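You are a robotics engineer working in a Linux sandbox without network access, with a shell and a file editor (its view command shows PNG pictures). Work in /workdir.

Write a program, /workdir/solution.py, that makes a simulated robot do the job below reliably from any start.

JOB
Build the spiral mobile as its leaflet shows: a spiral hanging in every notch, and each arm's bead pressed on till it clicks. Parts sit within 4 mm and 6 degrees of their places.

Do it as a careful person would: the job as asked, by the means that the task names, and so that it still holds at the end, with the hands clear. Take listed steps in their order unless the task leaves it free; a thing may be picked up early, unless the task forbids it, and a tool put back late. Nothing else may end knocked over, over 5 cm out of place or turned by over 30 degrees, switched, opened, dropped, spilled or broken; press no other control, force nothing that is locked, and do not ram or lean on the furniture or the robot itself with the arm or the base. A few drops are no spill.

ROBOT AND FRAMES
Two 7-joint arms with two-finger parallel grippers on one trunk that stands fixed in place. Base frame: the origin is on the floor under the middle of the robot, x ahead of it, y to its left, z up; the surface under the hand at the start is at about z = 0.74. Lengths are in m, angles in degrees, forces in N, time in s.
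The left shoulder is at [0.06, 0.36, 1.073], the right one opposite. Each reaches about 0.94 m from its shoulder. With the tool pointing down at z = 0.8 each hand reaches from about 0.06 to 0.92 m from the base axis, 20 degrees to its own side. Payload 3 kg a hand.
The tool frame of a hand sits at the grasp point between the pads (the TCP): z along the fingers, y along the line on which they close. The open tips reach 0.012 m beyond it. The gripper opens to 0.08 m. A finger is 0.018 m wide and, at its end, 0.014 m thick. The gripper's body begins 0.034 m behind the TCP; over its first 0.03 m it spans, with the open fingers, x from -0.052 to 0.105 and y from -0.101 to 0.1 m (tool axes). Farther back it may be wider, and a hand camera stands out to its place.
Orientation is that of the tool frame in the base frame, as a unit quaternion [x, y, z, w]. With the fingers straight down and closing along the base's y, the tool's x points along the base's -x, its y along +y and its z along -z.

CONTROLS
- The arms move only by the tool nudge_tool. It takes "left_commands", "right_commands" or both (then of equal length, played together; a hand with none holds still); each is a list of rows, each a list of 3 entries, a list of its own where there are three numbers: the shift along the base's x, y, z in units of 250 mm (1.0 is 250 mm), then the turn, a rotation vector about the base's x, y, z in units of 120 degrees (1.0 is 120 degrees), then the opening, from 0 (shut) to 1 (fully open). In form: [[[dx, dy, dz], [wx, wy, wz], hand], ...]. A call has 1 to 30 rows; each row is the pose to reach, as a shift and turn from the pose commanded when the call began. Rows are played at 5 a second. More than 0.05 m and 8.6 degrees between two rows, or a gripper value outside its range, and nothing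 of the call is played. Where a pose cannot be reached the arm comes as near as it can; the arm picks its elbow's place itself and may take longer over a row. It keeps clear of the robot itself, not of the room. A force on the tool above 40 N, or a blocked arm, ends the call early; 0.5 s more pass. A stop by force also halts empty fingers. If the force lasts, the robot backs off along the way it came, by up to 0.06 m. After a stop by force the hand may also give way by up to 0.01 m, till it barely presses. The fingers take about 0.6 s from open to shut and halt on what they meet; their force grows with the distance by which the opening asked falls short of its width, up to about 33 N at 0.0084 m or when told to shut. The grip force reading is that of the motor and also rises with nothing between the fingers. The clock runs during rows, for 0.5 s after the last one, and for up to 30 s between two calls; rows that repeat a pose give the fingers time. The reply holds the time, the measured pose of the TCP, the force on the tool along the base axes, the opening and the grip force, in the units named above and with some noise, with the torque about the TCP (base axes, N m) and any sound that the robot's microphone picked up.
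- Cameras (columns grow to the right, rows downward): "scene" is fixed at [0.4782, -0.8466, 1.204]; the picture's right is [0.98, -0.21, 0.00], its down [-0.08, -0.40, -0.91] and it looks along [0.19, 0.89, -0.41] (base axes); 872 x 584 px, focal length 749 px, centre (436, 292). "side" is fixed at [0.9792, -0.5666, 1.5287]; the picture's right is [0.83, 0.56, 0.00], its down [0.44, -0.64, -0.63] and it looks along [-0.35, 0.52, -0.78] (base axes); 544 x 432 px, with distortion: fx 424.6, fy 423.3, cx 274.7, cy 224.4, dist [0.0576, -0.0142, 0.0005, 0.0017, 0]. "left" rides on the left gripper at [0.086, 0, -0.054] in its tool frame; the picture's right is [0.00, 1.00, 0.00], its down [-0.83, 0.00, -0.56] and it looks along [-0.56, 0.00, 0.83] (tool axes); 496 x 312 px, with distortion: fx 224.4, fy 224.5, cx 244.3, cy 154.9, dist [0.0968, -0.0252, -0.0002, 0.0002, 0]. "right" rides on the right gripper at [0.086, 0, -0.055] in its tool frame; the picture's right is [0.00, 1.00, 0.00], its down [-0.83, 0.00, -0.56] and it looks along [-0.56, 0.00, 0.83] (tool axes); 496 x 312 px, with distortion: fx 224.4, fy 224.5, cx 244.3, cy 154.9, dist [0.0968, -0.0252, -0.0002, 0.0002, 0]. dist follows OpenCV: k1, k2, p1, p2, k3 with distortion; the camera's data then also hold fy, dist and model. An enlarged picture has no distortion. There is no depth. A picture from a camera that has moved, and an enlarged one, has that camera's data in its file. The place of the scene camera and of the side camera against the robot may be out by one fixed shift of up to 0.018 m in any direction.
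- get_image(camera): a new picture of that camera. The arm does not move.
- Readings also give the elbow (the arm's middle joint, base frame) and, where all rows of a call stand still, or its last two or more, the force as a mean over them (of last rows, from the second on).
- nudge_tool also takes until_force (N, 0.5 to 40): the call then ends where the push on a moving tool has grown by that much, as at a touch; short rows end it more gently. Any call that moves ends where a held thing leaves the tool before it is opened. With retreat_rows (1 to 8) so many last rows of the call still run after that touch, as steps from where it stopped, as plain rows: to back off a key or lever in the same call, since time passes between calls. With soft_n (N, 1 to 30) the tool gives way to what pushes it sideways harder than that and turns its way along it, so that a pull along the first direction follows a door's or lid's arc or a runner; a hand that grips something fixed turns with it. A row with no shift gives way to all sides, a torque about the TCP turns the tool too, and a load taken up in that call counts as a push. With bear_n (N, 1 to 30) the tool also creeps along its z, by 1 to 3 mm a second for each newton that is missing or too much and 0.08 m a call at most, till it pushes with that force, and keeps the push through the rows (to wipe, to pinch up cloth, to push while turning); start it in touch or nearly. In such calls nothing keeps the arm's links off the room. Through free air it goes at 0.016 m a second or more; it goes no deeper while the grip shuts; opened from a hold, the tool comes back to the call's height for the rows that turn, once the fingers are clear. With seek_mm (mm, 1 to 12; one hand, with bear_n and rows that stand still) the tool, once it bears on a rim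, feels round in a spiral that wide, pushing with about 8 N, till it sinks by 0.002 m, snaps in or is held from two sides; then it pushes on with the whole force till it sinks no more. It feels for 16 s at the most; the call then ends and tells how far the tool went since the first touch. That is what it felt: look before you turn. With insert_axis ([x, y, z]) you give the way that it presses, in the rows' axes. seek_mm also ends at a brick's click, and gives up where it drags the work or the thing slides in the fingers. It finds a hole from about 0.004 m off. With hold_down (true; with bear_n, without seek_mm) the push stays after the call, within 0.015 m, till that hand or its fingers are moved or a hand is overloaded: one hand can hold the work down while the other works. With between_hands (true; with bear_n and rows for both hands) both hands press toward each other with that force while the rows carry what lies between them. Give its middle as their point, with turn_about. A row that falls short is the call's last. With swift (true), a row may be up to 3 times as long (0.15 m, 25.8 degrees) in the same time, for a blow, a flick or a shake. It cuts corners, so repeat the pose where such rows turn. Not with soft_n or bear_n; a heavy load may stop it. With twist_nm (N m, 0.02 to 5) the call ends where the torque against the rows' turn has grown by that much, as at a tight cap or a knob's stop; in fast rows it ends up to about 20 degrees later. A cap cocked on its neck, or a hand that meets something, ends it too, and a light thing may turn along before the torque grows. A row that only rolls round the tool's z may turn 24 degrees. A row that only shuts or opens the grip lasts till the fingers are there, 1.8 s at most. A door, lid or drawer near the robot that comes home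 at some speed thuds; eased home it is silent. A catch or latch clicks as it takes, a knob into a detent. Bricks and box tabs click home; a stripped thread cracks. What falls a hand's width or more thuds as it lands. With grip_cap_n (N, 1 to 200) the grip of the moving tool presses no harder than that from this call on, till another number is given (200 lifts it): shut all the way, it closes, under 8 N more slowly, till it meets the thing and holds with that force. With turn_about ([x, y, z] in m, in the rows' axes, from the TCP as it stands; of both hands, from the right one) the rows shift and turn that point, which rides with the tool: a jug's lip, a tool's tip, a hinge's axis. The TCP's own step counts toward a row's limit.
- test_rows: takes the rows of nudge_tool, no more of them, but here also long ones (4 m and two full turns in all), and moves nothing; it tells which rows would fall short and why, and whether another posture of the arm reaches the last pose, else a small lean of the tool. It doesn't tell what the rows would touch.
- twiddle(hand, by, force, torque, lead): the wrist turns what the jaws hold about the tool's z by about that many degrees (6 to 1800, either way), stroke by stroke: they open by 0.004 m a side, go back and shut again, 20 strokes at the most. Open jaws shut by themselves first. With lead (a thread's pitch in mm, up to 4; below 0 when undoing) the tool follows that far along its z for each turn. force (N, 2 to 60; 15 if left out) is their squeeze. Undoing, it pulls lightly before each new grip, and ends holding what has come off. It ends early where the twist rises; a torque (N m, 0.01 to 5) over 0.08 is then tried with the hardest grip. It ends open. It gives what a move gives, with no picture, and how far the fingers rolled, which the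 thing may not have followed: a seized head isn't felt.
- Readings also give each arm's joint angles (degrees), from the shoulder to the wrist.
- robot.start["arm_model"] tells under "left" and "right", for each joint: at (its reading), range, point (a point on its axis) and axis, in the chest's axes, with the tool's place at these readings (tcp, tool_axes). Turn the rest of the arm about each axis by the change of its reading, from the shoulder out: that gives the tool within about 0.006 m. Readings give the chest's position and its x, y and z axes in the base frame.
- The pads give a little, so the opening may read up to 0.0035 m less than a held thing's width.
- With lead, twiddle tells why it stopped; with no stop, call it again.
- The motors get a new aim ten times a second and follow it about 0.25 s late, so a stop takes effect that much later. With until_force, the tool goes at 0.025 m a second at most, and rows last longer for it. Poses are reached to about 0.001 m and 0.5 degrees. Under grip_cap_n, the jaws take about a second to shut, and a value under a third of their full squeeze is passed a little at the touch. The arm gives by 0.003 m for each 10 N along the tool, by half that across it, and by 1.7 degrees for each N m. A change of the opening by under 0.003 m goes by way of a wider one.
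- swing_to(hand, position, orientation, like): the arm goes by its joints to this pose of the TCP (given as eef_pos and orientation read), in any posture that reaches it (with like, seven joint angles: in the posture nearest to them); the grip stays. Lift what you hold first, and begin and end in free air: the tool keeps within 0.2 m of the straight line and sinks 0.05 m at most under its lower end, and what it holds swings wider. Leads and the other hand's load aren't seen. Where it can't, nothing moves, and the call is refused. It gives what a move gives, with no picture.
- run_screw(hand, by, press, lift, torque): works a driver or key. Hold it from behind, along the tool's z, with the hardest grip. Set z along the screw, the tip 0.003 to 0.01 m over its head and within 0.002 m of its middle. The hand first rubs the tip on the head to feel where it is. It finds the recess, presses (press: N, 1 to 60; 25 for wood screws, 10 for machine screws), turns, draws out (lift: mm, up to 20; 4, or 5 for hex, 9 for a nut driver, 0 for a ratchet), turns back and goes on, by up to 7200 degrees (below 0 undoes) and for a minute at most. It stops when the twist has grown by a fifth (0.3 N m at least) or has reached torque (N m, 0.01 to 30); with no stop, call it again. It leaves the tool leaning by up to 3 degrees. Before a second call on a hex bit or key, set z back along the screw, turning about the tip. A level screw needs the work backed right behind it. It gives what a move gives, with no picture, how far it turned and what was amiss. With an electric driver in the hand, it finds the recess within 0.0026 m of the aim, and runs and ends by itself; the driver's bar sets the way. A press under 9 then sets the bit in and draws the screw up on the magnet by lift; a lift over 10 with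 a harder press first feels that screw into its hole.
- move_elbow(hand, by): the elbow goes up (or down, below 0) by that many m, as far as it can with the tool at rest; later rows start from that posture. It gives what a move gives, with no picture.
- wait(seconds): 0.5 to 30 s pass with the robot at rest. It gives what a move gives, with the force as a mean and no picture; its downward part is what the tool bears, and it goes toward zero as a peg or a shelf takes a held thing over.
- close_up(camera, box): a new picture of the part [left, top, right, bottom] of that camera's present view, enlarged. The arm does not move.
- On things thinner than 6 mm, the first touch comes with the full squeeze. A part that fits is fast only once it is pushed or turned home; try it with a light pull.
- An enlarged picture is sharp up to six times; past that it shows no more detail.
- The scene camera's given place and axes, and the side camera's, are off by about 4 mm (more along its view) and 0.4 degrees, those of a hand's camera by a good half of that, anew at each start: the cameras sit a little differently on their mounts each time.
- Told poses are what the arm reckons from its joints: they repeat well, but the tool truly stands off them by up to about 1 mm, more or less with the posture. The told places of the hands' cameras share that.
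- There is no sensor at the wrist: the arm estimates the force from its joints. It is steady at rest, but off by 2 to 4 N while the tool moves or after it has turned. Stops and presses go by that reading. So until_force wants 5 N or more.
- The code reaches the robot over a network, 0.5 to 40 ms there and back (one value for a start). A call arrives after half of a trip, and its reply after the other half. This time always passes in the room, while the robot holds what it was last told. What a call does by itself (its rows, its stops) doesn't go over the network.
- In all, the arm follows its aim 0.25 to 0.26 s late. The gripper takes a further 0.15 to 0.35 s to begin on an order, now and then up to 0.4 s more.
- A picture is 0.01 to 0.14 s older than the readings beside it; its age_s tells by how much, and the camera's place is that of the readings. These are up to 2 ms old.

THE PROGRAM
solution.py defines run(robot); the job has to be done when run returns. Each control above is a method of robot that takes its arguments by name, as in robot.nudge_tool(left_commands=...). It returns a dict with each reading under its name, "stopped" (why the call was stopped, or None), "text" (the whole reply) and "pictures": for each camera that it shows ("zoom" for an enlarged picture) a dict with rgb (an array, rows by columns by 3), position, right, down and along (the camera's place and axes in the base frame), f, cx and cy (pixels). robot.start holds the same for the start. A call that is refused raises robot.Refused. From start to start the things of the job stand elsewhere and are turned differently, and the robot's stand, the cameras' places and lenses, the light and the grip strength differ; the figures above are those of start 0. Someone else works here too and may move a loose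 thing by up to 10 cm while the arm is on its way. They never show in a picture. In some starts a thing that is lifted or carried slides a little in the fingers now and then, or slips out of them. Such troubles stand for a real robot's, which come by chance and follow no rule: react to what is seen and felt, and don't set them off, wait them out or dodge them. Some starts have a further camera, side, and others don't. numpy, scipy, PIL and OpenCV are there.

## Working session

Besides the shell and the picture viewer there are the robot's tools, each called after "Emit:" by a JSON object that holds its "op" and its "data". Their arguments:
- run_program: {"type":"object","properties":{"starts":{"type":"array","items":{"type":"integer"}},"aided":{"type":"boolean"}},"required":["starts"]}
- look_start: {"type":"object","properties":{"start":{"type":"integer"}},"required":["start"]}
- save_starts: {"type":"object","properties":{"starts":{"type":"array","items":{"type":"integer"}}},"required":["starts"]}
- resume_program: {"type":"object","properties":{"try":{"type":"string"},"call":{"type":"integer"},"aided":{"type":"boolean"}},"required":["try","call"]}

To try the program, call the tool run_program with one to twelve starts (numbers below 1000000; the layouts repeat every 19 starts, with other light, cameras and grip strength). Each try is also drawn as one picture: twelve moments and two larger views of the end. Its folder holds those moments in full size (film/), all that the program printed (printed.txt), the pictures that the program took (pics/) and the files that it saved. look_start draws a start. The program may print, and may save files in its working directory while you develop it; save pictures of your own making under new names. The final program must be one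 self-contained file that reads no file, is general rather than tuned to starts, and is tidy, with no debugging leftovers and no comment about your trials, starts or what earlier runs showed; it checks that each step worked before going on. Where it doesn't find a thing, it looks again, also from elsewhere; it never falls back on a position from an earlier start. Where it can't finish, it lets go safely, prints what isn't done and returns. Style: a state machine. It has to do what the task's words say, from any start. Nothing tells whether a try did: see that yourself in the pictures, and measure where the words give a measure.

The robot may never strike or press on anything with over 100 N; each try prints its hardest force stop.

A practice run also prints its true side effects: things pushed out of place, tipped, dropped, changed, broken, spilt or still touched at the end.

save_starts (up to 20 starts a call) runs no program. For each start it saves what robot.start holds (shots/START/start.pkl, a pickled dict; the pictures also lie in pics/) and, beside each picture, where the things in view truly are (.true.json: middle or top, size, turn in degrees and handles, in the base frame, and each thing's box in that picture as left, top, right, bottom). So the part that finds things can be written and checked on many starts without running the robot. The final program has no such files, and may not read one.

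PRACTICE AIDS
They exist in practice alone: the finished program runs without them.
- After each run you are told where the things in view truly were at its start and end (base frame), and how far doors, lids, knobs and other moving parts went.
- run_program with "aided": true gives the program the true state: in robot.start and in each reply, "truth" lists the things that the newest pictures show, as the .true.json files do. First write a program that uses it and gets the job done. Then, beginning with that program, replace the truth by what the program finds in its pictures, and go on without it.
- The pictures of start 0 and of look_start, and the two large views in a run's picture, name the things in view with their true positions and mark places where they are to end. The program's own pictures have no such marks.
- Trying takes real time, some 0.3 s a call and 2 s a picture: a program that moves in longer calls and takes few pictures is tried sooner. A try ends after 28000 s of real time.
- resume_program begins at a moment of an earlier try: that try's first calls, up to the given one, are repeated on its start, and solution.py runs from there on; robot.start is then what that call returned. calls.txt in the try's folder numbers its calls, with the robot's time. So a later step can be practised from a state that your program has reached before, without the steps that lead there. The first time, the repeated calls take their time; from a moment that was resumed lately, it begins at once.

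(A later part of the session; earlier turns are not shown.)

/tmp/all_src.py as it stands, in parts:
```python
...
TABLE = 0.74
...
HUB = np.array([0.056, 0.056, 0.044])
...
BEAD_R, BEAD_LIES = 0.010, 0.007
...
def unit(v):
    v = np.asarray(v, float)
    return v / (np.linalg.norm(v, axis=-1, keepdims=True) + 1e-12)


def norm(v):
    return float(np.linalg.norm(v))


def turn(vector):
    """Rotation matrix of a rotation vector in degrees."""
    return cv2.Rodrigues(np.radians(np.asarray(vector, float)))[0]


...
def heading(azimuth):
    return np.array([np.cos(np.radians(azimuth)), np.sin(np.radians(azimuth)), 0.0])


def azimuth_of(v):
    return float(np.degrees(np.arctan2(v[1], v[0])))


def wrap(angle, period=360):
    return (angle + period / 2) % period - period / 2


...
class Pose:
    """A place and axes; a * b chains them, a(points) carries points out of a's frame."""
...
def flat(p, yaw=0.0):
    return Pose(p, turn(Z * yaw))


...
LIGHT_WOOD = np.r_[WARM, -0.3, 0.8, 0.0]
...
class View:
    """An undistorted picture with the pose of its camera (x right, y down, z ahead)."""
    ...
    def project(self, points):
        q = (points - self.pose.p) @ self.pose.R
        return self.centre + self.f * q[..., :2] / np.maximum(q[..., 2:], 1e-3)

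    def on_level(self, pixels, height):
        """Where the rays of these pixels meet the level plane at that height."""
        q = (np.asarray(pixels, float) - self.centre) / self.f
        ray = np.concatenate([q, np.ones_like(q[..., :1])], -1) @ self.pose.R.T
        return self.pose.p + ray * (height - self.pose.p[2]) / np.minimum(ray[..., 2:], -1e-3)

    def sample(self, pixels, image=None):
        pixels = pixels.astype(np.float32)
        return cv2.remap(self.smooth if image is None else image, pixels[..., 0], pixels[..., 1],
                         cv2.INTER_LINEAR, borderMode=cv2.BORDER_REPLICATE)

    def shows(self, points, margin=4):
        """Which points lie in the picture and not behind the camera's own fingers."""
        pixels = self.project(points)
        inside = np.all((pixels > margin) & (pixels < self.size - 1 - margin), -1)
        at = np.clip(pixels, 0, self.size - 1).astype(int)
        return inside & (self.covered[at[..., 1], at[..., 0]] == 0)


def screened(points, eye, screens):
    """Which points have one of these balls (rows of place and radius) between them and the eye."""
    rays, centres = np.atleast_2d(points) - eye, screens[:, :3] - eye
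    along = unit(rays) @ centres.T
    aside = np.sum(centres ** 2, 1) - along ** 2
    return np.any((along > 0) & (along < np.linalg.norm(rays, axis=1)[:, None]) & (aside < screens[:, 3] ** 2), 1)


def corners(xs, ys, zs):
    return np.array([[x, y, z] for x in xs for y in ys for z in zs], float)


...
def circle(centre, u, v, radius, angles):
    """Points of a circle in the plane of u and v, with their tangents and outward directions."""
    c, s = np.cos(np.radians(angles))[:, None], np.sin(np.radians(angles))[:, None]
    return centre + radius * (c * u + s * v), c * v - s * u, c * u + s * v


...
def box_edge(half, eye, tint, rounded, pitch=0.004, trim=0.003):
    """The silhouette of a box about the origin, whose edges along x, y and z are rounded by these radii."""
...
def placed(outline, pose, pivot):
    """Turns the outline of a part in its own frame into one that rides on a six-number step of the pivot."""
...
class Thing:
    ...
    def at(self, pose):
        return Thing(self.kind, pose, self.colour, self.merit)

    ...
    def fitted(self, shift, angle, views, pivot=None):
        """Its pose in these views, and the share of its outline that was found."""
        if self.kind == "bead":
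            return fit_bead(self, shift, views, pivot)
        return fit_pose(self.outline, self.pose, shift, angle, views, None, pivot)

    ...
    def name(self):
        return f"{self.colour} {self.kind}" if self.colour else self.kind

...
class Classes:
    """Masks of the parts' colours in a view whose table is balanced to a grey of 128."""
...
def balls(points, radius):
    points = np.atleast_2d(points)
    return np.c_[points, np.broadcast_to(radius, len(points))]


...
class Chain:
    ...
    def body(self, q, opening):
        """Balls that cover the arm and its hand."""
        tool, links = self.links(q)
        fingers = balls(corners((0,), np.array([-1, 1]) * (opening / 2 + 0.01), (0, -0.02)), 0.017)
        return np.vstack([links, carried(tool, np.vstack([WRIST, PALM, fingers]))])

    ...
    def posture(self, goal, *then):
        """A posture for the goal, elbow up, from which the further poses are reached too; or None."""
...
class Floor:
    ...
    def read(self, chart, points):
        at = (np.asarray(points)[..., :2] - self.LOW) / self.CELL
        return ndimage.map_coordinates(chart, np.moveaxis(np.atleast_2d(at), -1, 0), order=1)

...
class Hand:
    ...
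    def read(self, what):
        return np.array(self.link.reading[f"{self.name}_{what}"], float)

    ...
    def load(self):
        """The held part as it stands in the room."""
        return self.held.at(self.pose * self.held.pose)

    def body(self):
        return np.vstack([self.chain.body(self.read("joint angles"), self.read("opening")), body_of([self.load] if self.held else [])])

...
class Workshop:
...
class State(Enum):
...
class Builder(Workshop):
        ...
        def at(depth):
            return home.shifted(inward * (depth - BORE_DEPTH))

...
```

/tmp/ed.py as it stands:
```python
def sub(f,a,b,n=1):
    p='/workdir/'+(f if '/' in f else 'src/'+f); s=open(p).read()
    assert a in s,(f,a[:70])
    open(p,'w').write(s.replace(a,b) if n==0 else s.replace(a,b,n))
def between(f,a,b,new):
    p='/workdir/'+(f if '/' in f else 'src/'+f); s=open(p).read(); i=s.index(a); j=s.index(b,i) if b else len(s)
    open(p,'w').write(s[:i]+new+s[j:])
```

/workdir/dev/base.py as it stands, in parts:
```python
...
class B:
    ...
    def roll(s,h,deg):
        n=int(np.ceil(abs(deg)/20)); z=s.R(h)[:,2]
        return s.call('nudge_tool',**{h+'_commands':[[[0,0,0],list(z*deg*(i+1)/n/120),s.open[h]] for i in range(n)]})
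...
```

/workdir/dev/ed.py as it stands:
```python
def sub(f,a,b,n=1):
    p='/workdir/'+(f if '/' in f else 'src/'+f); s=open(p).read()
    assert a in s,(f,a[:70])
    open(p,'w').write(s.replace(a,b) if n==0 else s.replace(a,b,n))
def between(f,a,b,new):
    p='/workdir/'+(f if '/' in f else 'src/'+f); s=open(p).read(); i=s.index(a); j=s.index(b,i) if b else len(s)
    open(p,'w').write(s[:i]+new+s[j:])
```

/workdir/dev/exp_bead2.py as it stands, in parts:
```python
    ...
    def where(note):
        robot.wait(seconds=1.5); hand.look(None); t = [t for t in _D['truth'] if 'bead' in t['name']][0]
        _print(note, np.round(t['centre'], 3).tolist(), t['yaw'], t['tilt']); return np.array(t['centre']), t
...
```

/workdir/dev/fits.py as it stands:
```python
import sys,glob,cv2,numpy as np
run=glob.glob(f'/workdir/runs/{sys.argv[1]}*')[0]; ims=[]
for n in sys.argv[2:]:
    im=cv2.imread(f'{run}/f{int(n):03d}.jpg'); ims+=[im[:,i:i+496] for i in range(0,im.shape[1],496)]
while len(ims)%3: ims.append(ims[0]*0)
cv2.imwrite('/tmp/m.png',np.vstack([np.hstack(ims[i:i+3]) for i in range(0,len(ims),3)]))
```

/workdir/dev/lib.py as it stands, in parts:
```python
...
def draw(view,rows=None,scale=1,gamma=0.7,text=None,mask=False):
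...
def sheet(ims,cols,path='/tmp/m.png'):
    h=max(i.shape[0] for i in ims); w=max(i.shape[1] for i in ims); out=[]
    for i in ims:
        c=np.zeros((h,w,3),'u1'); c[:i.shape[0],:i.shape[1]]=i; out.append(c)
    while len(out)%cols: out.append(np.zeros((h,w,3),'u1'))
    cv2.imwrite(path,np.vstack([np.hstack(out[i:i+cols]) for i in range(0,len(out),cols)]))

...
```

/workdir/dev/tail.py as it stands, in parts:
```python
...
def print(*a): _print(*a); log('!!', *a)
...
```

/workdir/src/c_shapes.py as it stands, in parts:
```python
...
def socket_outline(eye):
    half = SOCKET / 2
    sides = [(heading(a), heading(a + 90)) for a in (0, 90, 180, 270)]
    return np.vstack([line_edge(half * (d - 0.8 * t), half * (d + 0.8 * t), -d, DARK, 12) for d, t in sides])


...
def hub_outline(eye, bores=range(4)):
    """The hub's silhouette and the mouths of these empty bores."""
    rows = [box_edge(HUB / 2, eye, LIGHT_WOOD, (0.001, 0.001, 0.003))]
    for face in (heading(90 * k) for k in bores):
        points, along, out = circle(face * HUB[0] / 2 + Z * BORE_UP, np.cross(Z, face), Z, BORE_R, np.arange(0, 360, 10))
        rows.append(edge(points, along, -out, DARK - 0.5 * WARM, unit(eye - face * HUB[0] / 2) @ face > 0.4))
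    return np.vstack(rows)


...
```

```bash
cd /workdir; grep -n -E "STATE|Trouble" runs/031_start13/log.txt | cut -c1-220 | tail -40; cat runs/031_start13/printed.txt | tail -15
```

```text
426:!! Trouble with the inner spirals: the orange spiral slipped out of the left hand.
806:!! Trouble with the outer spirals: the purple spiral slipped out of the left hand.
824:!! Trouble with the outer spirals: the purple spiral slipped out of the left hand.
866:!! Trouble with the outer spirals: the purple spiral isn't where it was seen.
910:!! Trouble with the outer spirals: the purple spiral isn't where it was seen.
952:!! Trouble with the outer spirals: the purple spiral isn't where it was seen.
962:!! Trouble with the outer spirals: the purple spiral isn't where it was seen.
974:!! Trouble with the outer spirals: the purple spiral isn't where it was seen.
984:!! Trouble with the outer spirals: the purple spiral isn't where it was seen.
994:!! Trouble with the outer spirals: the purple spiral isn't where it was seen.
Trouble with the inner spirals: the orange spiral slipped out of the left hand.
Trouble with the outer spirals: the purple spiral slipped out of the left hand.
Trouble with the outer spirals: the purple spiral slipped out of the left hand.
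Trouble with the outer spirals: the purple spiral isn't where it was seen.
Trouble with the outer spirals: the purple spiral isn't where it was seen.
Trouble with the outer spirals: the purple spiral isn't where it was seen.
Trouble with the outer spirals: the purple spiral isn't where it was seen.
Trouble with the outer spirals: the purple spiral isn't where it was seen.
Trouble with the outer spirals: the purple spiral isn't where it was seen.
Trouble with the outer spirals: the purple spiral isn't where it was seen.
Not done: the outer spirals; the beads; standing the mobile upright.
```

```bash
cd /workdir; sed -n '780,826p' runs/031_start13/log.txt | cut -c1-200 | grep -v "^\[.*travel" ; sed -n '826,870p' runs/031_start13/log.txt | grep -E "fit|==" | cut -c1-220
```

```text
[732] t=1139 nudge r grip<grip_hub<turn_to<fetch p=[0.7012, 0.0023, 1.0315] F=[0.2, -0.3, -0.7] o=0.07 q=[29, 37, 1, 70, -1, 73, 29]  
[733] t=1140 nudge r step<go<grip_hub<turn_to p=[0.7006, 0.003, 0.9774] F=[0.3, 0.6, 0.8] o=0.07 q=[29, 39, 1, 75, -1, 66, 29]  
[734] t=1141 nudge r step<go<grip_hub<turn_to p=[0.7006, 0.0029, 0.9521] F=[-0.8, -0.6, 0.5] o=0.07 q=[29, 41, 1, 76, -1, 63, 29]  
[735] t=1143 nudge r grip<grip_hub<turn_to<fetch p=[0.7012, 0.0026, 0.9525] F=[0.4, -0.6, 0.0] o=0.0554 q=[29, 41, 1, 76, 0, 63, 29]  
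[736] t=1148 nudge r step<turn_to<fetch<hang p=[0.7012, 0.0025, 0.9525] F=[-1.2, -1.4, -0.4] o=0.0554 q=[17, 42, 17, 76, -12, 64, -60]  
[737] t=1149 nudge r step<turn_to<fetch<hang p=[0.701, 0.0028, 0.9525] F=[-0.3, -1.9, -1.3] o=0.0554 q=[18, 42, 16, 76, -12, 64, -56]  
[738] t=1150 nudge r grip<release_hub<turn_to<fetch p=[0.7011, 0.0027, 0.9525] F=[-0.8, -1.6, -1.3] o=0.0684 q=[18, 42, 16, 76, -12, 64, -56]  
[739] t=1152 nudge r step<release_hub<turn_to<fetch p=[0.7004, 0.0021, 1.0327] F=[-0.8, -0.9, -1.4] o=0.0684 q=[18, 38, 17, 70, -11, 74, -56]  
[740] t=1153 nudge r grip<release_hub<turn_to<fetch p=[0.7006, 0.002, 1.0327] F=[-1.1, -0.6, -0.7] o=0.08 q=[18, 38, 17, 70, -11, 74, -56]  
   fit 105 fit_hub<view_hub<turn_to<fetch sup=0.86 p=[0.7013 0.0018 0.9261] yaw=-89.4 d=[0.2 0.2 0.1] r=[-0.4 -0.2 -0.2] | true hub err=[ 0.3 -0.2  0.1] yaw=-179.0 tilt=0
== take ['left', 'purple spiral', True] real=943
[744] t=1159 nudge l grip<take<fetch<hang p=[0.4601, 0.4698, 1.1] F=[3.4, -0.9, -2.9] o=0.08 q=[-13, -18, -1, 132, -3, 76, -13]  
   fit 106 close_in<take<fetch<hang sup=0.94 p=[0.7382 0.4796 0.7537] yaw=15.5 d=[ 0.1 -0.4 -0.3] r=[ 0.2 -0.8 -0. ] | true spiral err=[ 0.8 -0.4 -1.1] yaw=-75.0 tilt=90
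[749] t=1167 nudge l grip<take<fetch<hang p=[0.6937, 0.4686, 0.8643] F=[3.2, 2.4, 1.2] o=0.046 q=[-17, 32, 7, 106, -6, 43, -171]  
[750] t=1168 nudge l step<go<take<fetch p=[0.6949, 0.4679, 0.8135] F=[2.8, 2.2, 1.3] o=0.046 q=[-16, 37, 7, 106, -7, 37, -170]  
[751] t=1169 nudge l step<go<take<fetch p=[0.6954, 0.4681, 0.8136] F=[2.8, 2.7, 0.9] o=0.046 q=[-16, 38, 7, 105, -7, 38, -169]  
[752] t=1172 nudge l step<go<take<fetch p=[0.6951, 0.4675, 0.7537] F=[0.3, -0.5, 1.2] o=0.046 q=[-15, 45, 6, 103, -7, 33, -170]  
[753] t=1174 nudge l grip<take<fetch<hang p=[0.6951, 0.4675, 0.7537] F=[0.4, -0.3, 0.9] o=0.0271 q=[-15, 45, 6, 103, -7, 33, -170]  
[754] t=1176 nudge l step<go<leaving<take p=[0.6948, 0.4676, 0.8034] F=[0.4, -0.5, -1.4] o=0.0271 q=[-16, 38, 7, 105, -6, 36, -170]  
== turn_to [-90] real=955
   trouble in hang_outer the purple spiral slipped out of the left hand
!! Trouble with the outer spirals: the purple spiral slipped out of the left hand.
== hang_outer [3] real=956
== take ['left', 'purple spiral', True] real=960
[759] t=1185 nudge l grip<take<fetch<hang p=[0.4994, 0.3301, 1.1005] F=[0.1, -2.6, -2.9] o=0.08 q=[3, -14, 1, 128, 1, 76, 3]  
   fit 107 close_in<take<fetch<hang sup=0.96 p=[0.7394 0.4811 0.7537] yaw=16.9 d=[-0.  -0.4 -0.3] r=[ 0.1 -1.2  0. ] | true spiral err=[ 0.3 -0.2 -1.6] yaw=-74.0 tilt=90
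[764] t=1192 nudge l grip<take<fetch<hang p=[0.6962, 0.4682, 0.8643] F=[0.3, 0.6, 0.4] o=0.046 q=[-13, 32, 4, 106, -3, 43, -171]  
[765] t=1193 nudge l step<go<take<fetch p=[0.6966, 0.4683, 0.8133] F=[-0.3, -0.9, 0.7] o=0.046 q=[-13, 38, 4, 105, -4, 38, -170]  
[766] t=1196 nudge l step<go<take<fetch p=[0.696, 0.4683, 0.7532] F=[0.2, 2.6, 0.1] o=0.046 q=[-14, 45, 4, 103, -5, 32, -170]  
[767] t=1198 nudge l grip<take<fetch<hang p=[0.6962, 0.4682, 0.7536] F=[0.3, 2.5, -0.2] o=0.0272 q=[-14, 45, 4, 103, -5, 32, -170]  
[768] t=1200 nudge l step<go<leaving<take p=[0.6961, 0.4678, 0.8037] F=[-0.1, 1.0, -0.7] o=0.0272 q=[-13, 39, 3, 105, -3, 37, -170]  
== turn_to [-90] real=969
   trouble in hang_outer the purple spiral slipped out of the left hand
!! Trouble with the outer spirals: the purple spiral slipped out of the left hand.
== hang_outer [3] real=987
== take ['left', 'purple spiral', True] real=1031
   fit 108 close_in<take<fetch<hang sup=0.15 p=[0.6818 0.452  0.754 ] yaw=6.0 d=[-0.2 -0.2  0. ] r=[-0.   0.1  0. ] | true spiral err=[ 0.6 -1.   0.1] yaw=-82.0 tilt=90
== let_go [] real=1036
== hang_outer [3] real=1039
```

```bash
cd /workdir; sed -n '753,760p;768,772p' runs/031_start13/calls.txt | cut -c1-260; python3 dev/fits.py 031_start13 107 108 109 110 2>&1 | tail -3
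```

```text
753 1174.0 s nudge_tool
754 1175.5 s nudge_tool
755 1177.9 s nudge_tool
756 1180.7 s swing_to
757 1183.5 s swing_to
758 1183.5 s close_up
759 1185.0 s nudge_tool
760 1187.8 s swing_to
768 1199.8 s nudge_tool
769 1201.9 s nudge_tool
770 1213.9 s nudge_tool
771 1217.1 s swing_to
772 1217.1 s close_up
```

View /tmp/m.png

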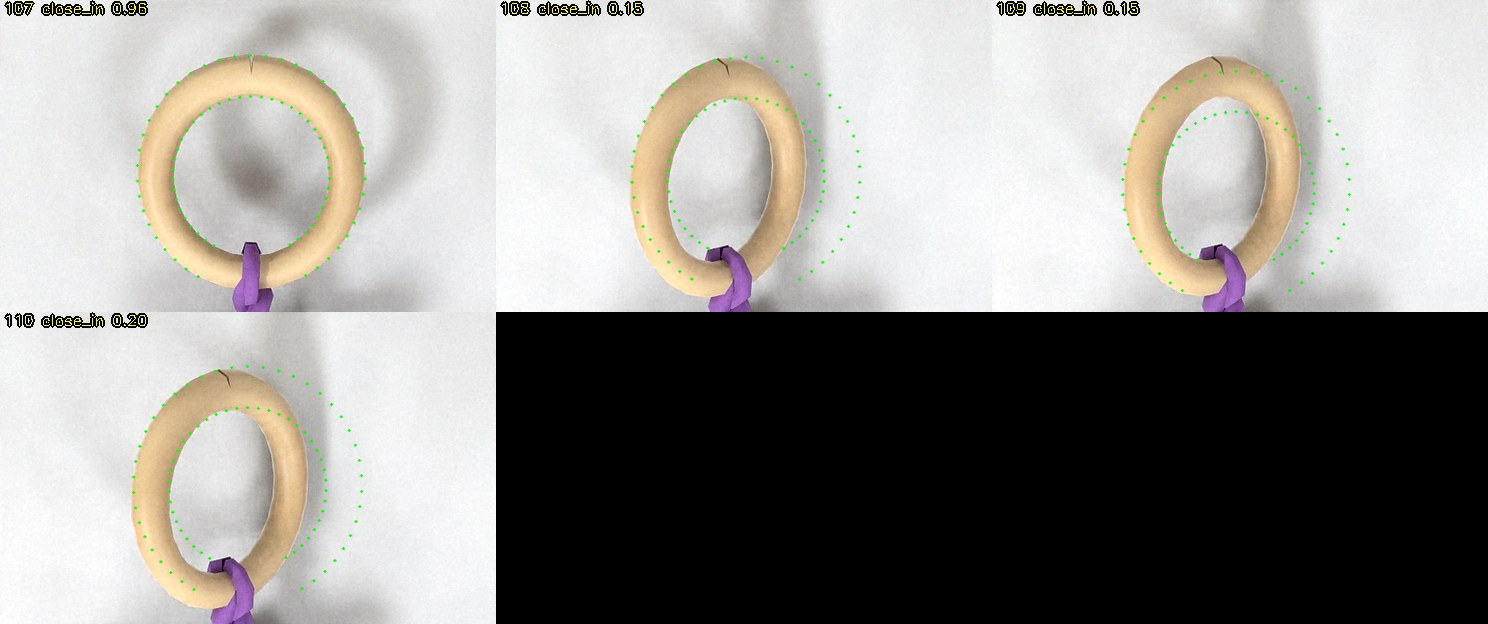

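```bash
cd /workdir; python3 - <<'E'
import cv2,glob,numpy as np
fs=sorted(glob.glob('runs/026_*/drop*.jpg')); print(len(fs))
ims=[cv2.resize(cv2.imread(f)[:312,:496],(310,195),interpolation=cv2.INTER_AREA) for f in fs]
while len(ims)%5: ims.append(ims[0]*0)
cv2.imwrite('/tmp/m.png',np.vstack([np.hstack(ims[i:i+5]) for i in range(0,len(ims),5)]))
E
```

```text
28
```

View /tmp/m.png

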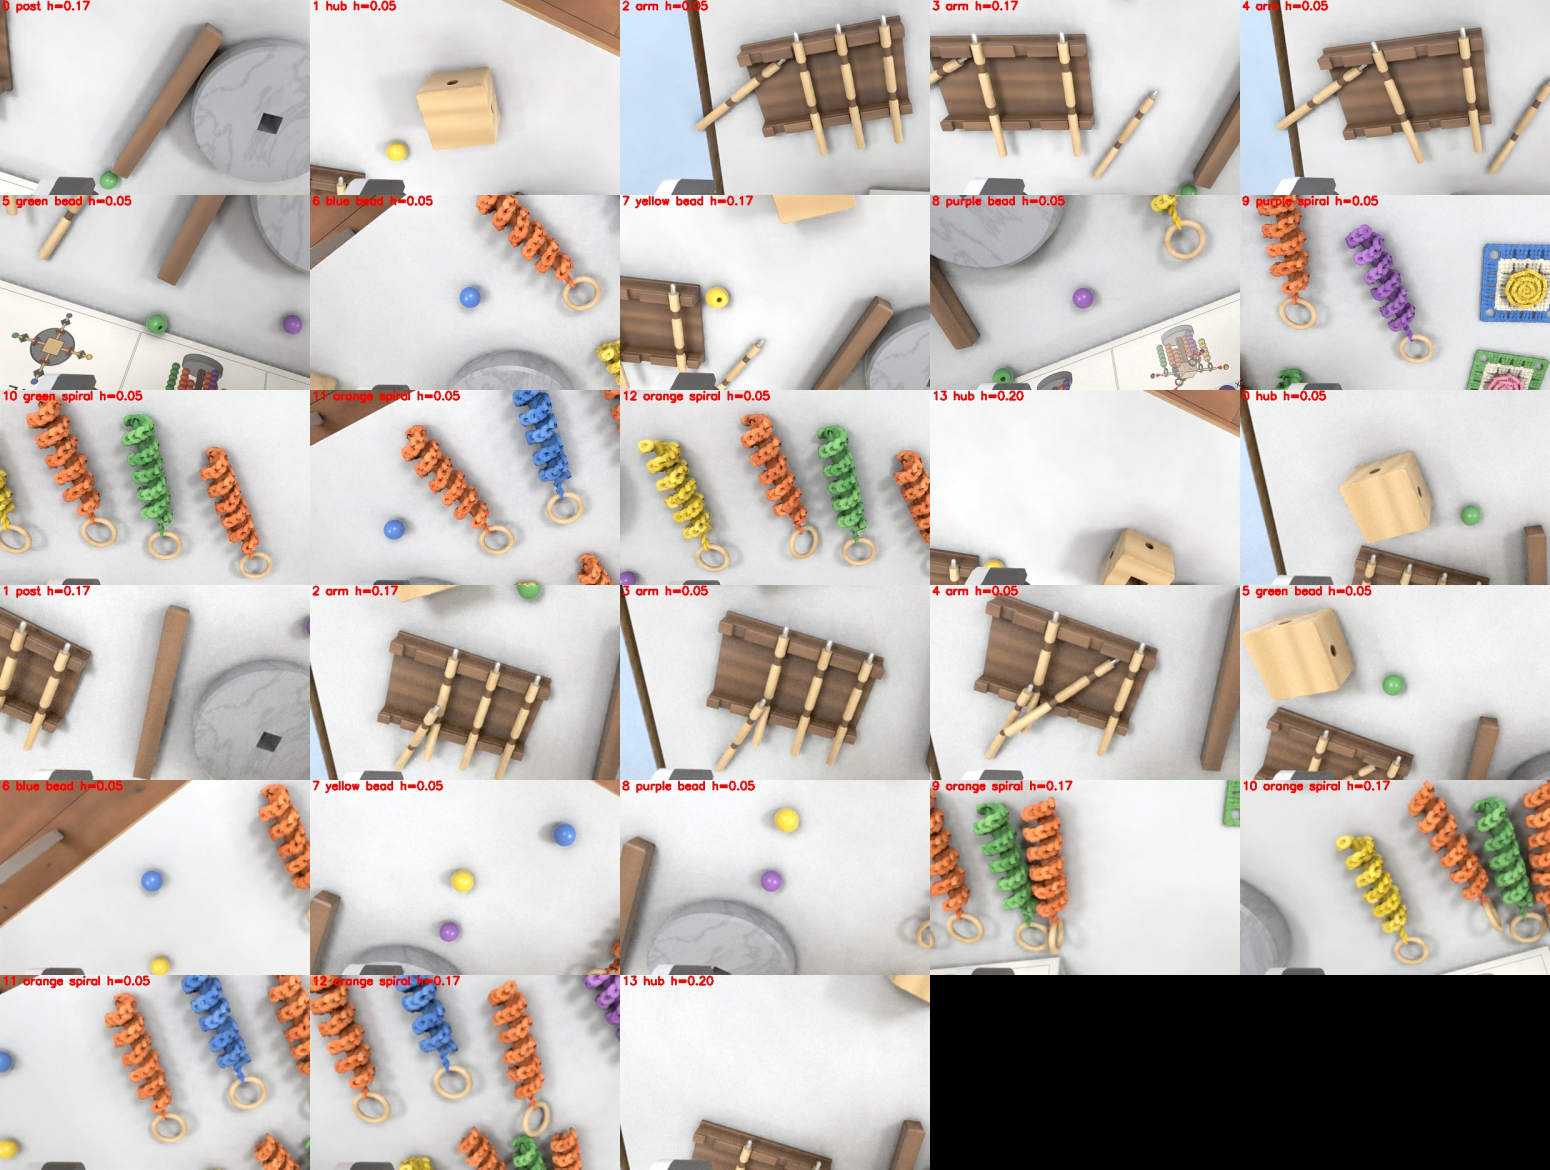

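```bash
cd /workdir
cat > src/d_lost.py <<'E'
# ---------------------------------------------------------------- finding a part however it has fallen

# Each kind as a rod of one colour: half its length, its radius, and the height of its axis when it lies.
RODS = {"post": (0.089, 0.009, 0.009), "hub": (0.029, 0.029, 0.022), "arm": (0.056, 0.004, 0.004),
        "spiral": (0.05, 0.013, 0.014), "bead": (0.009, 0.009, 0.007)}
SURE = 2.0


def blank(image, view, body):
    """Clears those parts of an image that these balls cover."""
    depths = (body[:, :3] - view.pose.p) @ view.pose.R[:, 2]
    for pixel, depth, radius in zip(view.project(body[:, :3]), depths, body[:, 3]):
        if depth > 0.03:
            cv2.circle(image, tuple(np.rint(pixel).astype(int).tolist()), int(view.f * radius / depth) + 1, 0, -1)


def evidence(view, part):
    """An image that is 1 where the part's colour shows, below 0 where another does, and 0 where nothing can be seen."""
    classes = Classes(view)
    mask = classes.colour[part.colour] if part.colour else classes.dark if part.kind == "post" else classes.light
    image = (np.where(mask, 1, np.where(classes.grey, -1, -0.4)) * ~classes.rim).astype(np.float32)
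    blank(image, view, view.screens)
    return image


def rod_scores(middles, ways, kind, sights):
    """How well rods at these places fill the patches of colour in the views, with none of it around them."""
    half, radius, height = RODS[kind]
    lengthwise, across = np.linspace(-1, 1, 4 + int(half / 0.008)) * (half - radius / 2), np.array([-0.5, 0, 0.5]) * radius
    groups = [(1.0, lengthwise, across), (-0.4, lengthwise, (-1.5 * radius - 0.001, 1.5 * radius + 0.001)),
              (-0.3, (-half - 0.005, half + 0.005), across)]
    scores = -0.5 * (middles[:, 2] - TABLE - height)
    for view, image in sights:
        sides = unit(np.cross(ways, middles - view.pose.p))
        for weight, along, aside in groups:
            points = middles[:, None] + corners(along, aside, (0,))[:, :2] @ np.stack([ways, sides], 1)
            values = view.sample(view.project(points), image)
            scores += weight * (values if weight > 0 else np.maximum(values, 0)).mean(1) / len(sights)
    return scores


def best_rod(kind, sights, random):
    """The score, middle and direction of the rod that fits best, by annealed sampling."""
    half, radius, height = RODS[kind]
    steep, middles = half > 2 * radius, []
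    for view, image in sights:
        pixels = np.argwhere(image > 0.5)[:, ::-1]
        if len(pixels) > 10:
            heights = TABLE + height + random.exponential(0.015, (4000, 1))
            middles.append(view.on_level(random.choice(pixels, 4000), heights))
    if not middles:
        return -1.0, None, None
    middles = np.vstack(middles)
    ways = unit(random.standard_normal(middles.shape) * [1, 1, 0.25 * steep])
    for spread in (0.008, 0.006, 0.004, 0.003, 0.002, 0.0014, 0.001, 0.0007, 0.0005, 0):
        scores = rod_scores(middles, ways, kind, sights)
        elite = np.argsort(-scores)[:60 if spread > 0.003 else 15]
        if not spread:
            return scores[elite[0]], middles[elite[0]], ways[elite[0]]
        picks = np.r_[elite, random.choice(elite, 1500)]
        noise = random.normal(0, spread, (2, len(picks), 3)) * (np.arange(len(picks)) >= len(elite))[:, None]
        middles, ways = middles[picks] + noise[0], unit(ways[picks] * half + noise[1] * [1, 1, steep])
        middles[:, 2] = np.maximum(middles[:, 2], TABLE + height - 0.002 + np.abs(ways[:, 2]) * (half - radius))


def find_rods(views, part, least):
    """Middles and directions of all that looks like the part in these views, the likeliest first."""
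    images, random = [evidence(view, part) for view in views], np.random.default_rng(0)
    half, radius, _ = RODS[part.kind]
    for _ in range(7):
        sights = [(view, cv2.GaussianBlur(image, (0, 0), 1.2)) for view, image in zip(views, images)]
        score, middle, way = best_rod(part.kind, sights, random)
        if score < least:
            return
        yield middle, way
        for view, image in zip(views, images):
            blank(image, view, balls(middle + np.outer(np.linspace(-1, 1, 30) * (half - radius), way), 1.2 * radius))


def postures(kind, middle, way):
    """The poses that a part can have along a rod, with how far (m, degrees) each may be off."""
    for ahead in (way, -way):
        side = unit(np.cross(Z, ahead))
        rod = Pose(middle, np.c_[ahead, side, np.cross(ahead, side)])
        if kind == "spiral":
            yield from ((rod * Pose(X * 0.078, turn(X * roll)), (0.005, 0.004, 0.004), (20, 4, 0)) for roll in (0, 45, 90, -45))
        elif kind == "arm":
            yield rod * Pose(-X * 0.065), (0.004, 0.002, 0.002), (0, 2, 1.5)
    if kind == "post":
        yield from ((rod * Pose(R=turn(X * roll) @ turn(-Y * 90)), (0.003, 0.003, 0.005), (2, 2, 12)) for roll in (0, 30, -30))
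    elif kind == "hub":
        for tip, yaws in ((0, 90), (90, 360), (180, 90)):
            yield from ((flat(middle, yaw) * Pose(R=turn(Y * tip)), 0.006, 8) for yaw in range(0, yaws, 30))
    elif kind == "bead":
        yield Pose(middle), (0.002, 0.002, 0.003), 0


def hole_of(bead, views):
    """Which way a bead's hole faces: it shows as a dark dot, or from the side as a missing cap; unseen, it is below."""
    holes = np.array([turn(Z * azimuth) @ turn(-Y * tilt) @ -Z for tilt in range(70, 181, 5) for azimuth in range(0, 360, 6)])
    flats = unit(np.cross(holes, [0.3, 0.5, 0.1]))
    rims = np.array([circle(hole * BEAD_LIES, u, np.cross(hole, u), 0.004, np.arange(0, 360, 45))[0] for hole, u in zip(holes, flats)])
    scores = np.zeros(len(holes))
    for view in views:
        eye = unit(view.pose.p - bead.pose.p)
        facing = holes @ eye
        dot = view.sample(view.project(bead.pose.p + holes[:, None] * BEAD_LIES)).max(2)[:, 0]
        rim = np.percentile(view.sample(view.project(bead.pose.p + rims)).max(2), 25, axis=1)
        outward, sideways = unit(holes - np.outer(facing, eye)), unit(np.cross(holes, eye))
        caps = bead.pose.p + outward[:, None] * 0.0087 + sideways[:, None] * np.array([[-0.002], [0], [0.002]])
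        cap = view.sample(view.project(caps), evidence(view, bead)).mean(1)
        seen = view.shows(bead.pose.p) and not screened(bead.pose.p, view.pose.p, view.screens)[0]
        scores += seen * ((facing > 0.25) * 2 * (0.85 - dot / (rim + 1)) - np.clip(1 - np.abs(facing) / 0.3, 0, 1) * 0.6 * cap)
    return holes[np.argmax(scores)] if scores.max() > 0.35 else -Z


def find_fallen(views, part):
    """The parts like this one that lie in these views from several sides, in whatever posture."""
    for middle, way in find_rods(views, part, 0.3):
        fits = [part.at(guess).fitted(shift, angle, views) for guess, shift, angle in postures(part.kind, middle, way)]
        pose, support = max(fits, key=lambda found: found[1])
        if support < 0.5:
            continue
        if part.kind == "spiral":
            ahead = unit(pose.p - middle)
            side = unit(np.cross(pose.R[:, 2] * np.sign(pose.R[2, 2]), ahead))
            pose = Pose(pose.p, np.c_[ahead, side, np.cross(ahead, side)])
        elif part.kind == "bead":
            hole = hole_of(part.at(pose), views)
            pose = flat(pose.p, azimuth_of(hole)) * Pose(R=turn(-Y * np.degrees(np.arccos(np.clip(-hole[2], -1, 1)))))
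        yield Thing(part.kind, pose, part.colour, SURE)


E
python3 - <<'E'
exec(open('/workdir/dev/ed.py').read())
sub('c_shapes.py','''    """The hub's silhouette and the mouths of these empty bores."""
    rows = [box_edge(HUB / 2, eye, LIGHT_WOOD, (0.001, 0.001, 0.003))]
''','''    """The hub's silhouette and the mouths of its socket and of these empty bores."""
    socket = socket_outline(eye)
    socket[:, 2], socket[:, 15] = -HUB[2] / 2, unit(eye + Z * HUB[2] / 2)[2] < -0.25
    rows = [box_edge(HUB / 2, eye, LIGHT_WOOD, (0.001, 0.001, 0.003)), socket]
''')
E
cat > dev/tfall.py <<'E'
exec(open('/workdir/dev/lib.py').read())
import time
def unpack(d):
    v=View(dict(rgb=d['rgb'].astype('f4'),f=d['f'],cx=d['c'][0],cy=d['c'][1]),Pose(d['p'],d['R'])); v.covered=d['covered']; v.screens=d['screens']; return v
def part_of(name):
    w=name.split(); return Thing(w[-1],Pose(),w[0] if len(w)>1 else None)
if __name__=='__main__':
  ims=[]
  for f in sorted(glob.glob('/workdir/runs/'+sys.argv[1]+'.pkl')):
    d=pickle.load(open(f,'rb'))
    if len(sys.argv)>2 and not any(a in d['name'] for a in sys.argv[2:]): continue
    views=[unpack(v) for v in d['views']]; part=part_of(d['name']); t0=time.time()
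    found=list(find_fallen(views,part)); out=[]
    for t in found:
        tr=[x for x in d['truth'] if x['name'].split()[-1]==part.kind and norm(t.middle-x['centre'])<0.02]
        tr=min(tr,key=lambda x:norm(t.middle-x['centre'])) if tr else None
        out.append(f"z={t.middle[2]:.3f} err={np.round((t.middle-tr['centre'])*1000).astype(int) if tr else None} x^={np.degrees(np.arcsin(t.pose.R[2,0])):.0f} tip={np.degrees(np.arccos(t.pose.R[2,2])):.0f}/{tr and tr['tilt']}")
    print(f[-16:-4],d['name'],f'{time.time()-t0:.1f}s',' | '.join(out))
    v=views[0]; rows=[placed(t.outline,t.pose,t.pose)(np.zeros(6),v) for t in found]
    ims.append(draw(v,[np.vstack(rows)] if rows else None,0.62,text=f[-16:-4]))
  sheet(ims,5)
E
python3 dev/tfall.py '026*/drop*'
```

```text
art22/drop00 post 1.4s z=0.748 err=[-1  0 -1] x^=89 tip=90/90 | z=0.803 err=None x^=38 tip=43/None
art22/drop01 hub 3.4s z=0.761 err=[-1  0 -1] x^=0 tip=0/0
art22/drop02 arm 1.5s z=0.761 err=[-1  1  1] x^=-1 tip=1/90 | z=0.748 err=[-2  1  0] x^=-6 tip=6/86 | z=0.761 err=[-2  0  1] x^=-1 tip=1/90 | z=0.761 err=[-2  0  1] x^=-1 tip=1/90
art22/drop03 arm 1.8s z=0.759 err=[-1  0 -1] x^=-1 tip=1/90 | z=0.759 err=[-1  1 -1] x^=-1 tip=1/90 | z=0.744 err=[-2  1  0] x^=-2 tip=2/90
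art22/drop04 arm 1.2s z=0.762 err=[-1  1 -1] x^=2 tip=2/93 | z=0.760 err=[-1  1  0] x^=-1 tip=1/90 | z=0.747 err=[ 0  1 -1] x^=-5 tip=5/86 | z=0.744 err=[-1  1  0] x^=-1 tip=1/90
art22/drop05 green bead 0.4s z=0.748 err=[ 0  2 -1] x^=35 tip=145/143
art22/drop06 blue bead 0.3s z=0.751 err=None x^=0 tip=0/None
art22/drop07 yellow bead 0.3s z=0.748 err=None x^=35 tip=145/None
art22/drop08 purple bead 0.4s z=0.746 err=None x^=0 tip=0/None
art22/drop09 purple spiral 0.7s z=0.753 err=[-1  2 -1] x^=0 tip=0/90
art22/drop10 green spiral 0.6s z=0.753 err=[ 0  2 -1] x^=-1 tip=1/90
art22/drop11 orange spiral 1.1s 
art22/drop12 orange spiral 1.1s z=0.754 err=[-1  3  0] x^=0 tip=45/90 | z=0.753 err=[-7 -7 -1] x^=-3 tip=63/90
art22/drop13 hub 2.9s z=0.762 err=[-1  1  0] x^=-0 tip=180/180
art29/drop00 hub 2.8s z=0.763 err=[ 0 -1  1] x^=0 tip=0/0
art29/drop01 post 2.8s z=0.750 err=[0 0 1] x^=89 tip=90/90 | z=0.816 err=None x^=30 tip=150/None
art29/drop02 arm 1.5s z=0.761 err=[0 0 1] x^=-1 tip=1/90 | z=0.761 err=[0 0 1] x^=-1 tip=1/90 | z=0.763 err=[0 0 1] x^=-18 tip=18/73 | z=0.761 err=[ 0 -1  1] x^=-1 tip=1/90
art29/drop03 arm 1.3s z=0.759 err=[ 1 -1 -1] x^=-1 tip=1/90 | z=0.755 err=[ 1 -1 -2] x^=-13 tip=13/78 | z=0.759 err=[ 0  0 -1] x^=-0 tip=0/90 | z=0.759 err=[ 1  0 -1] x^=-1 tip=1/90
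art29/drop04 arm 1.6s z=0.761 err=[0 0 1] x^=7 tip=7/103 | z=0.758 err=[-1  0  1] x^=-13 tip=13/78 | z=0.762 err=[0 0 2] x^=-2 tip=2/90 | z=0.761 err=[-1  0  1] x^=-1 tip=1/90
art29/drop05 green bead 0.3s z=0.748 err=[ 0 -1 -1] x^=0 tip=0/0
art29/drop06 blue bead 0.3s z=0.747 err=None x^=0 tip=0/None
art29/drop07 yellow bead 0.3s z=0.747 err=None x^=0 tip=0/None
art29/drop08 purple bead 0.3s z=0.748 err=None x^=0 tip=0/None
art29/drop09 orange spiral 1.1s z=0.755 err=[-1  4 -1] x^=2 tip=88/88
art29/drop10 orange spiral 1.5s 
art29/drop11 orange spiral 1.5s 
art29/drop12 orange spiral 2.6s z=0.754 err=[-1  4  0] x^=1 tip=45/90 | z=0.752 err=[ 0  3 -2] x^=1 tip=1/90
art29/drop13 hub 0.2s 
```

View /tmp/m.png

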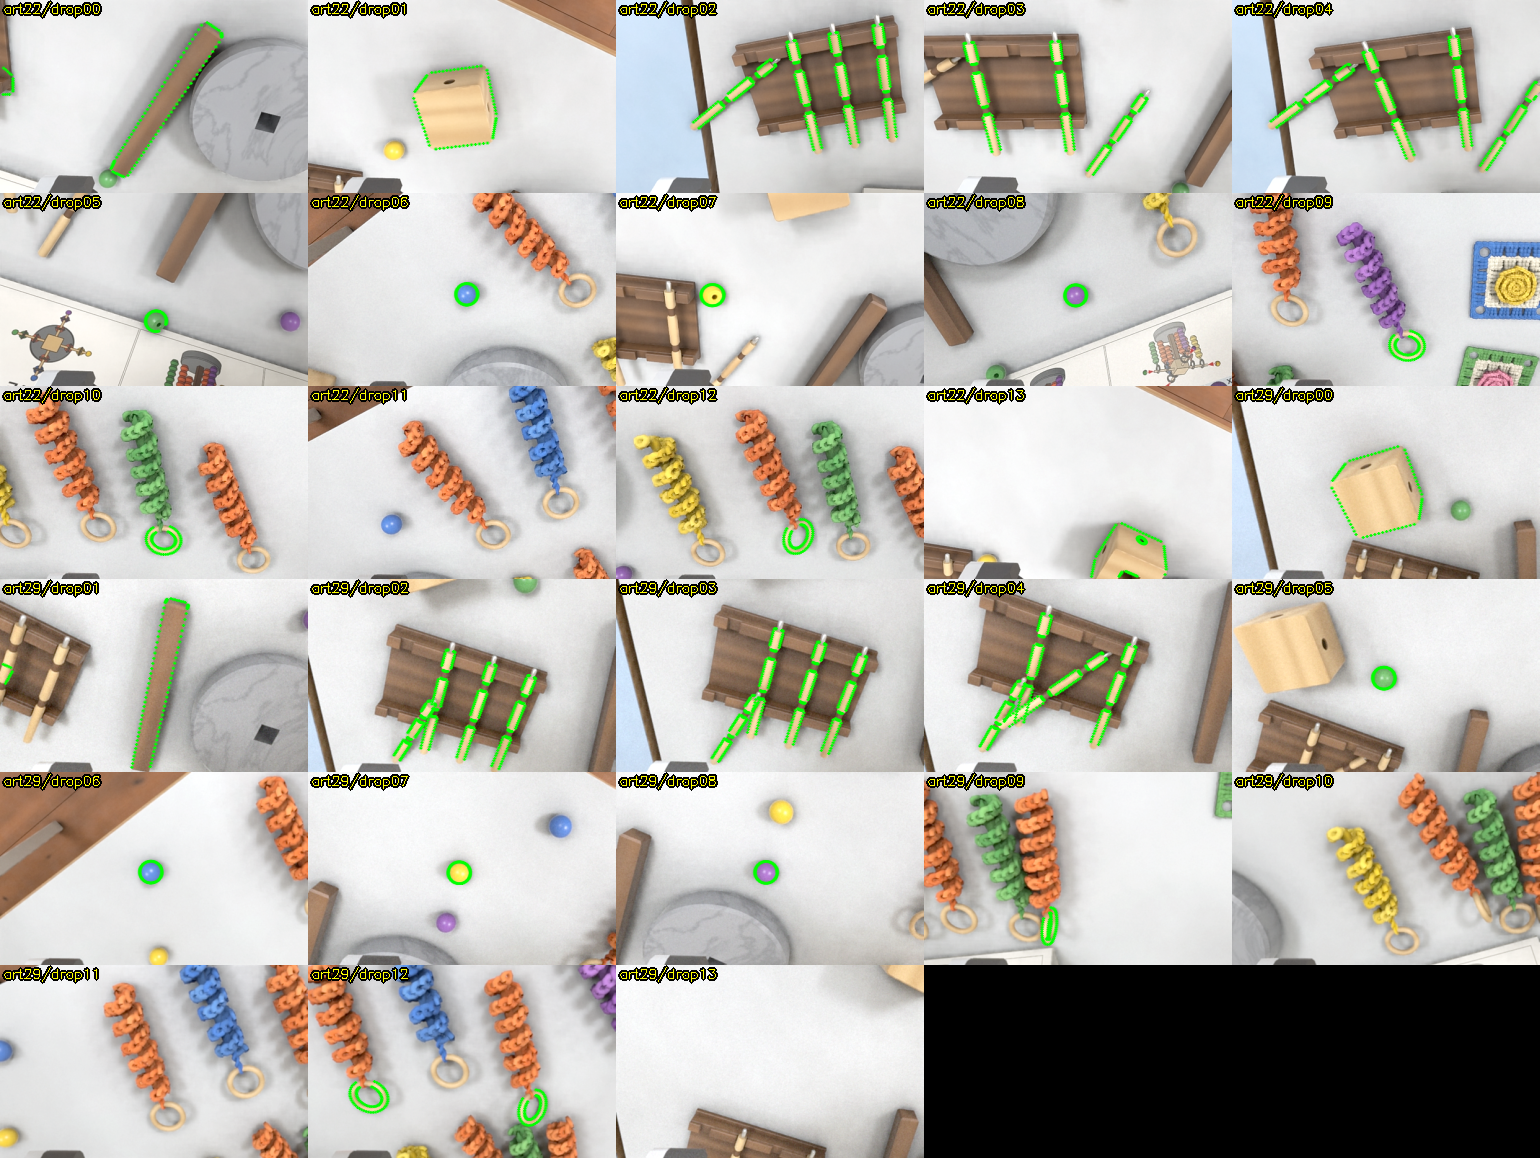

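```bash
cd /workdir; cat > /tmp/t1.py <<'E'
__name__='x'
exec(open('/workdir/dev/tfall.py').read())
ims=[]
for f in sorted(glob.glob('/workdir/runs/026*/drop*.pkl')):
    d=pickle.load(open(f,'rb'))
    if 'spiral' not in d['name']: continue
    views=[unpack(v) for v in d['views']]; part=part_of(d['name'])
    ev=[evidence(v,part) for v in views]
    for m,w in find_rods(views,part,0.3):
        tr=min([x for x in d['truth'] if 'spiral' in x['name']],key=lambda x:norm(m-x['centre']))
        e=m-tr['centre']; u=heading(tr['yaw']+90); u=u*np.sign(-u@e); w=w*np.sign(w@u)
        fits=[part.at(g).fitted(s,a,views) for g,s,a in postures('spiral',m,w)]
        print(f[-14:-4],'score %.2f'%rod_scores(m[None],w[None],'spiral',list(zip(views,ev)))[0],'along %.1f side %.1f z %.1f'%(e@u*1e3,e@np.cross(Z,u)*1e3,e[2]*1e3),'yaw %.1f pitch %.1f'%(wrap(azimuth_of(w)-azimuth_of(u)),np.degrees(w[2])),[round(s,2) for _,s in fits[:4]])
    ims.append(cv2.resize(np.repeat(((ev[0]+1)*127).astype('u1')[...,None],3,2),None,fx=.62,fy=.62))
sheet(ims,4)
E
python3 /tmp/t1.py
```

```text
t22/drop09 score 1.00 along -20.5 side 2.9 z -0.8 yaw -0.1 pitch -1.8 [0.95, 0.93, 0.2, 0.93]
t22/drop10 score 0.99 along -24.0 side 3.3 z -0.3 yaw -0.7 pitch 2.7 [0.99, 0.98, 0.26, 0.99]
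t22/drop11 score 0.92 along -23.2 side 4.5 z 5.0 yaw -0.2 pitch 10.9 [0.3, 0.2, 0.32, 0.26]
t22/drop11 score 0.70 along -75.3 side 5.4 z 22.2 yaw 4.6 pitch -37.4 [0.3, 0.39, 0.43, 0.39]
t22/drop12 score 0.97 along -21.0 side 3.7 z -0.1 yaw -0.0 pitch 2.4 [0.87, 0.2, 0.88, 0.87]
t22/drop12 score 0.75 along -29.9 side -1.8 z 0.0 yaw -7.3 pitch -3.1 [0.36, 0.16, 0.54, 0.46]
t29/drop09 score 0.95 along -4.4 side -19.9 z -1.4 yaw 90.0 pitch 3.6 [0.12, 0.51, 0.62, 0.65]
t29/drop09 score 0.85 along -21.8 side 6.1 z 3.9 yaw 1.0 pitch 9.1 [0.33, 0.39, 0.24, 0.3]
t29/drop10 score 0.94 along -3.5 side -21.5 z -0.7 yaw -88.5 pitch -5.1 [0.0, 0.0, 0.0, 0.0]
t29/drop10 score 0.49 along -6.0 side 28.7 z 6.5 yaw -88.1 pitch -15.7 [0.3, 0.38, 0.28, 0.26]
t29/drop10 score 0.37 along -11.3 side -14.3 z 27.0 yaw -71.1 pitch -48.0 [0.31, 0.33, 0.42, 0.31]
t29/drop11 score 0.95 along -22.3 side 3.7 z 4.8 yaw -0.9 pitch 10.5 [0.4, 0.21, 0.23, 0.36]
t29/drop11 score 0.80 along -8.0 side -67.4 z 20.4 yaw 89.7 pitch -37.7 [0.27, 0.33, 0.42, 0.21]
t29/drop11 score 0.54 along -32.0 side -4.6 z 4.9 yaw -0.6 pitch -10.7 [0.26, 0.25, 0.0, 0.0]
t29/drop12 score 1.00 along -19.2 side 4.4 z -0.6 yaw 1.1 pitch -2.1 [0.89, 0.2, 0.89, 0.88]
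t29/drop12 score 0.99 along -17.8 side 3.5 z -1.8 yaw -0.1 pitch -0.3 [0.92, 0.95, 0.32, 0.88]
t29/drop12 score 0.73 along -7.8 side -50.2 z 11.5 yaw 87.6 pitch -23.9 [0.0, 0.0, 0.0, 0.0]
t29/drop12 score 0.67 along -0.9 side -70.2 z 21.8 yaw -66.6 pitch 39.9 [0.16, 0.33, 0.17, 0.24]
t29/drop12 score 0.24 along -68.2 side -5.4 z 23.1 yaw 26.8 pitch 38.7 [0.26, 0.33, 0.2, 0.16]
```

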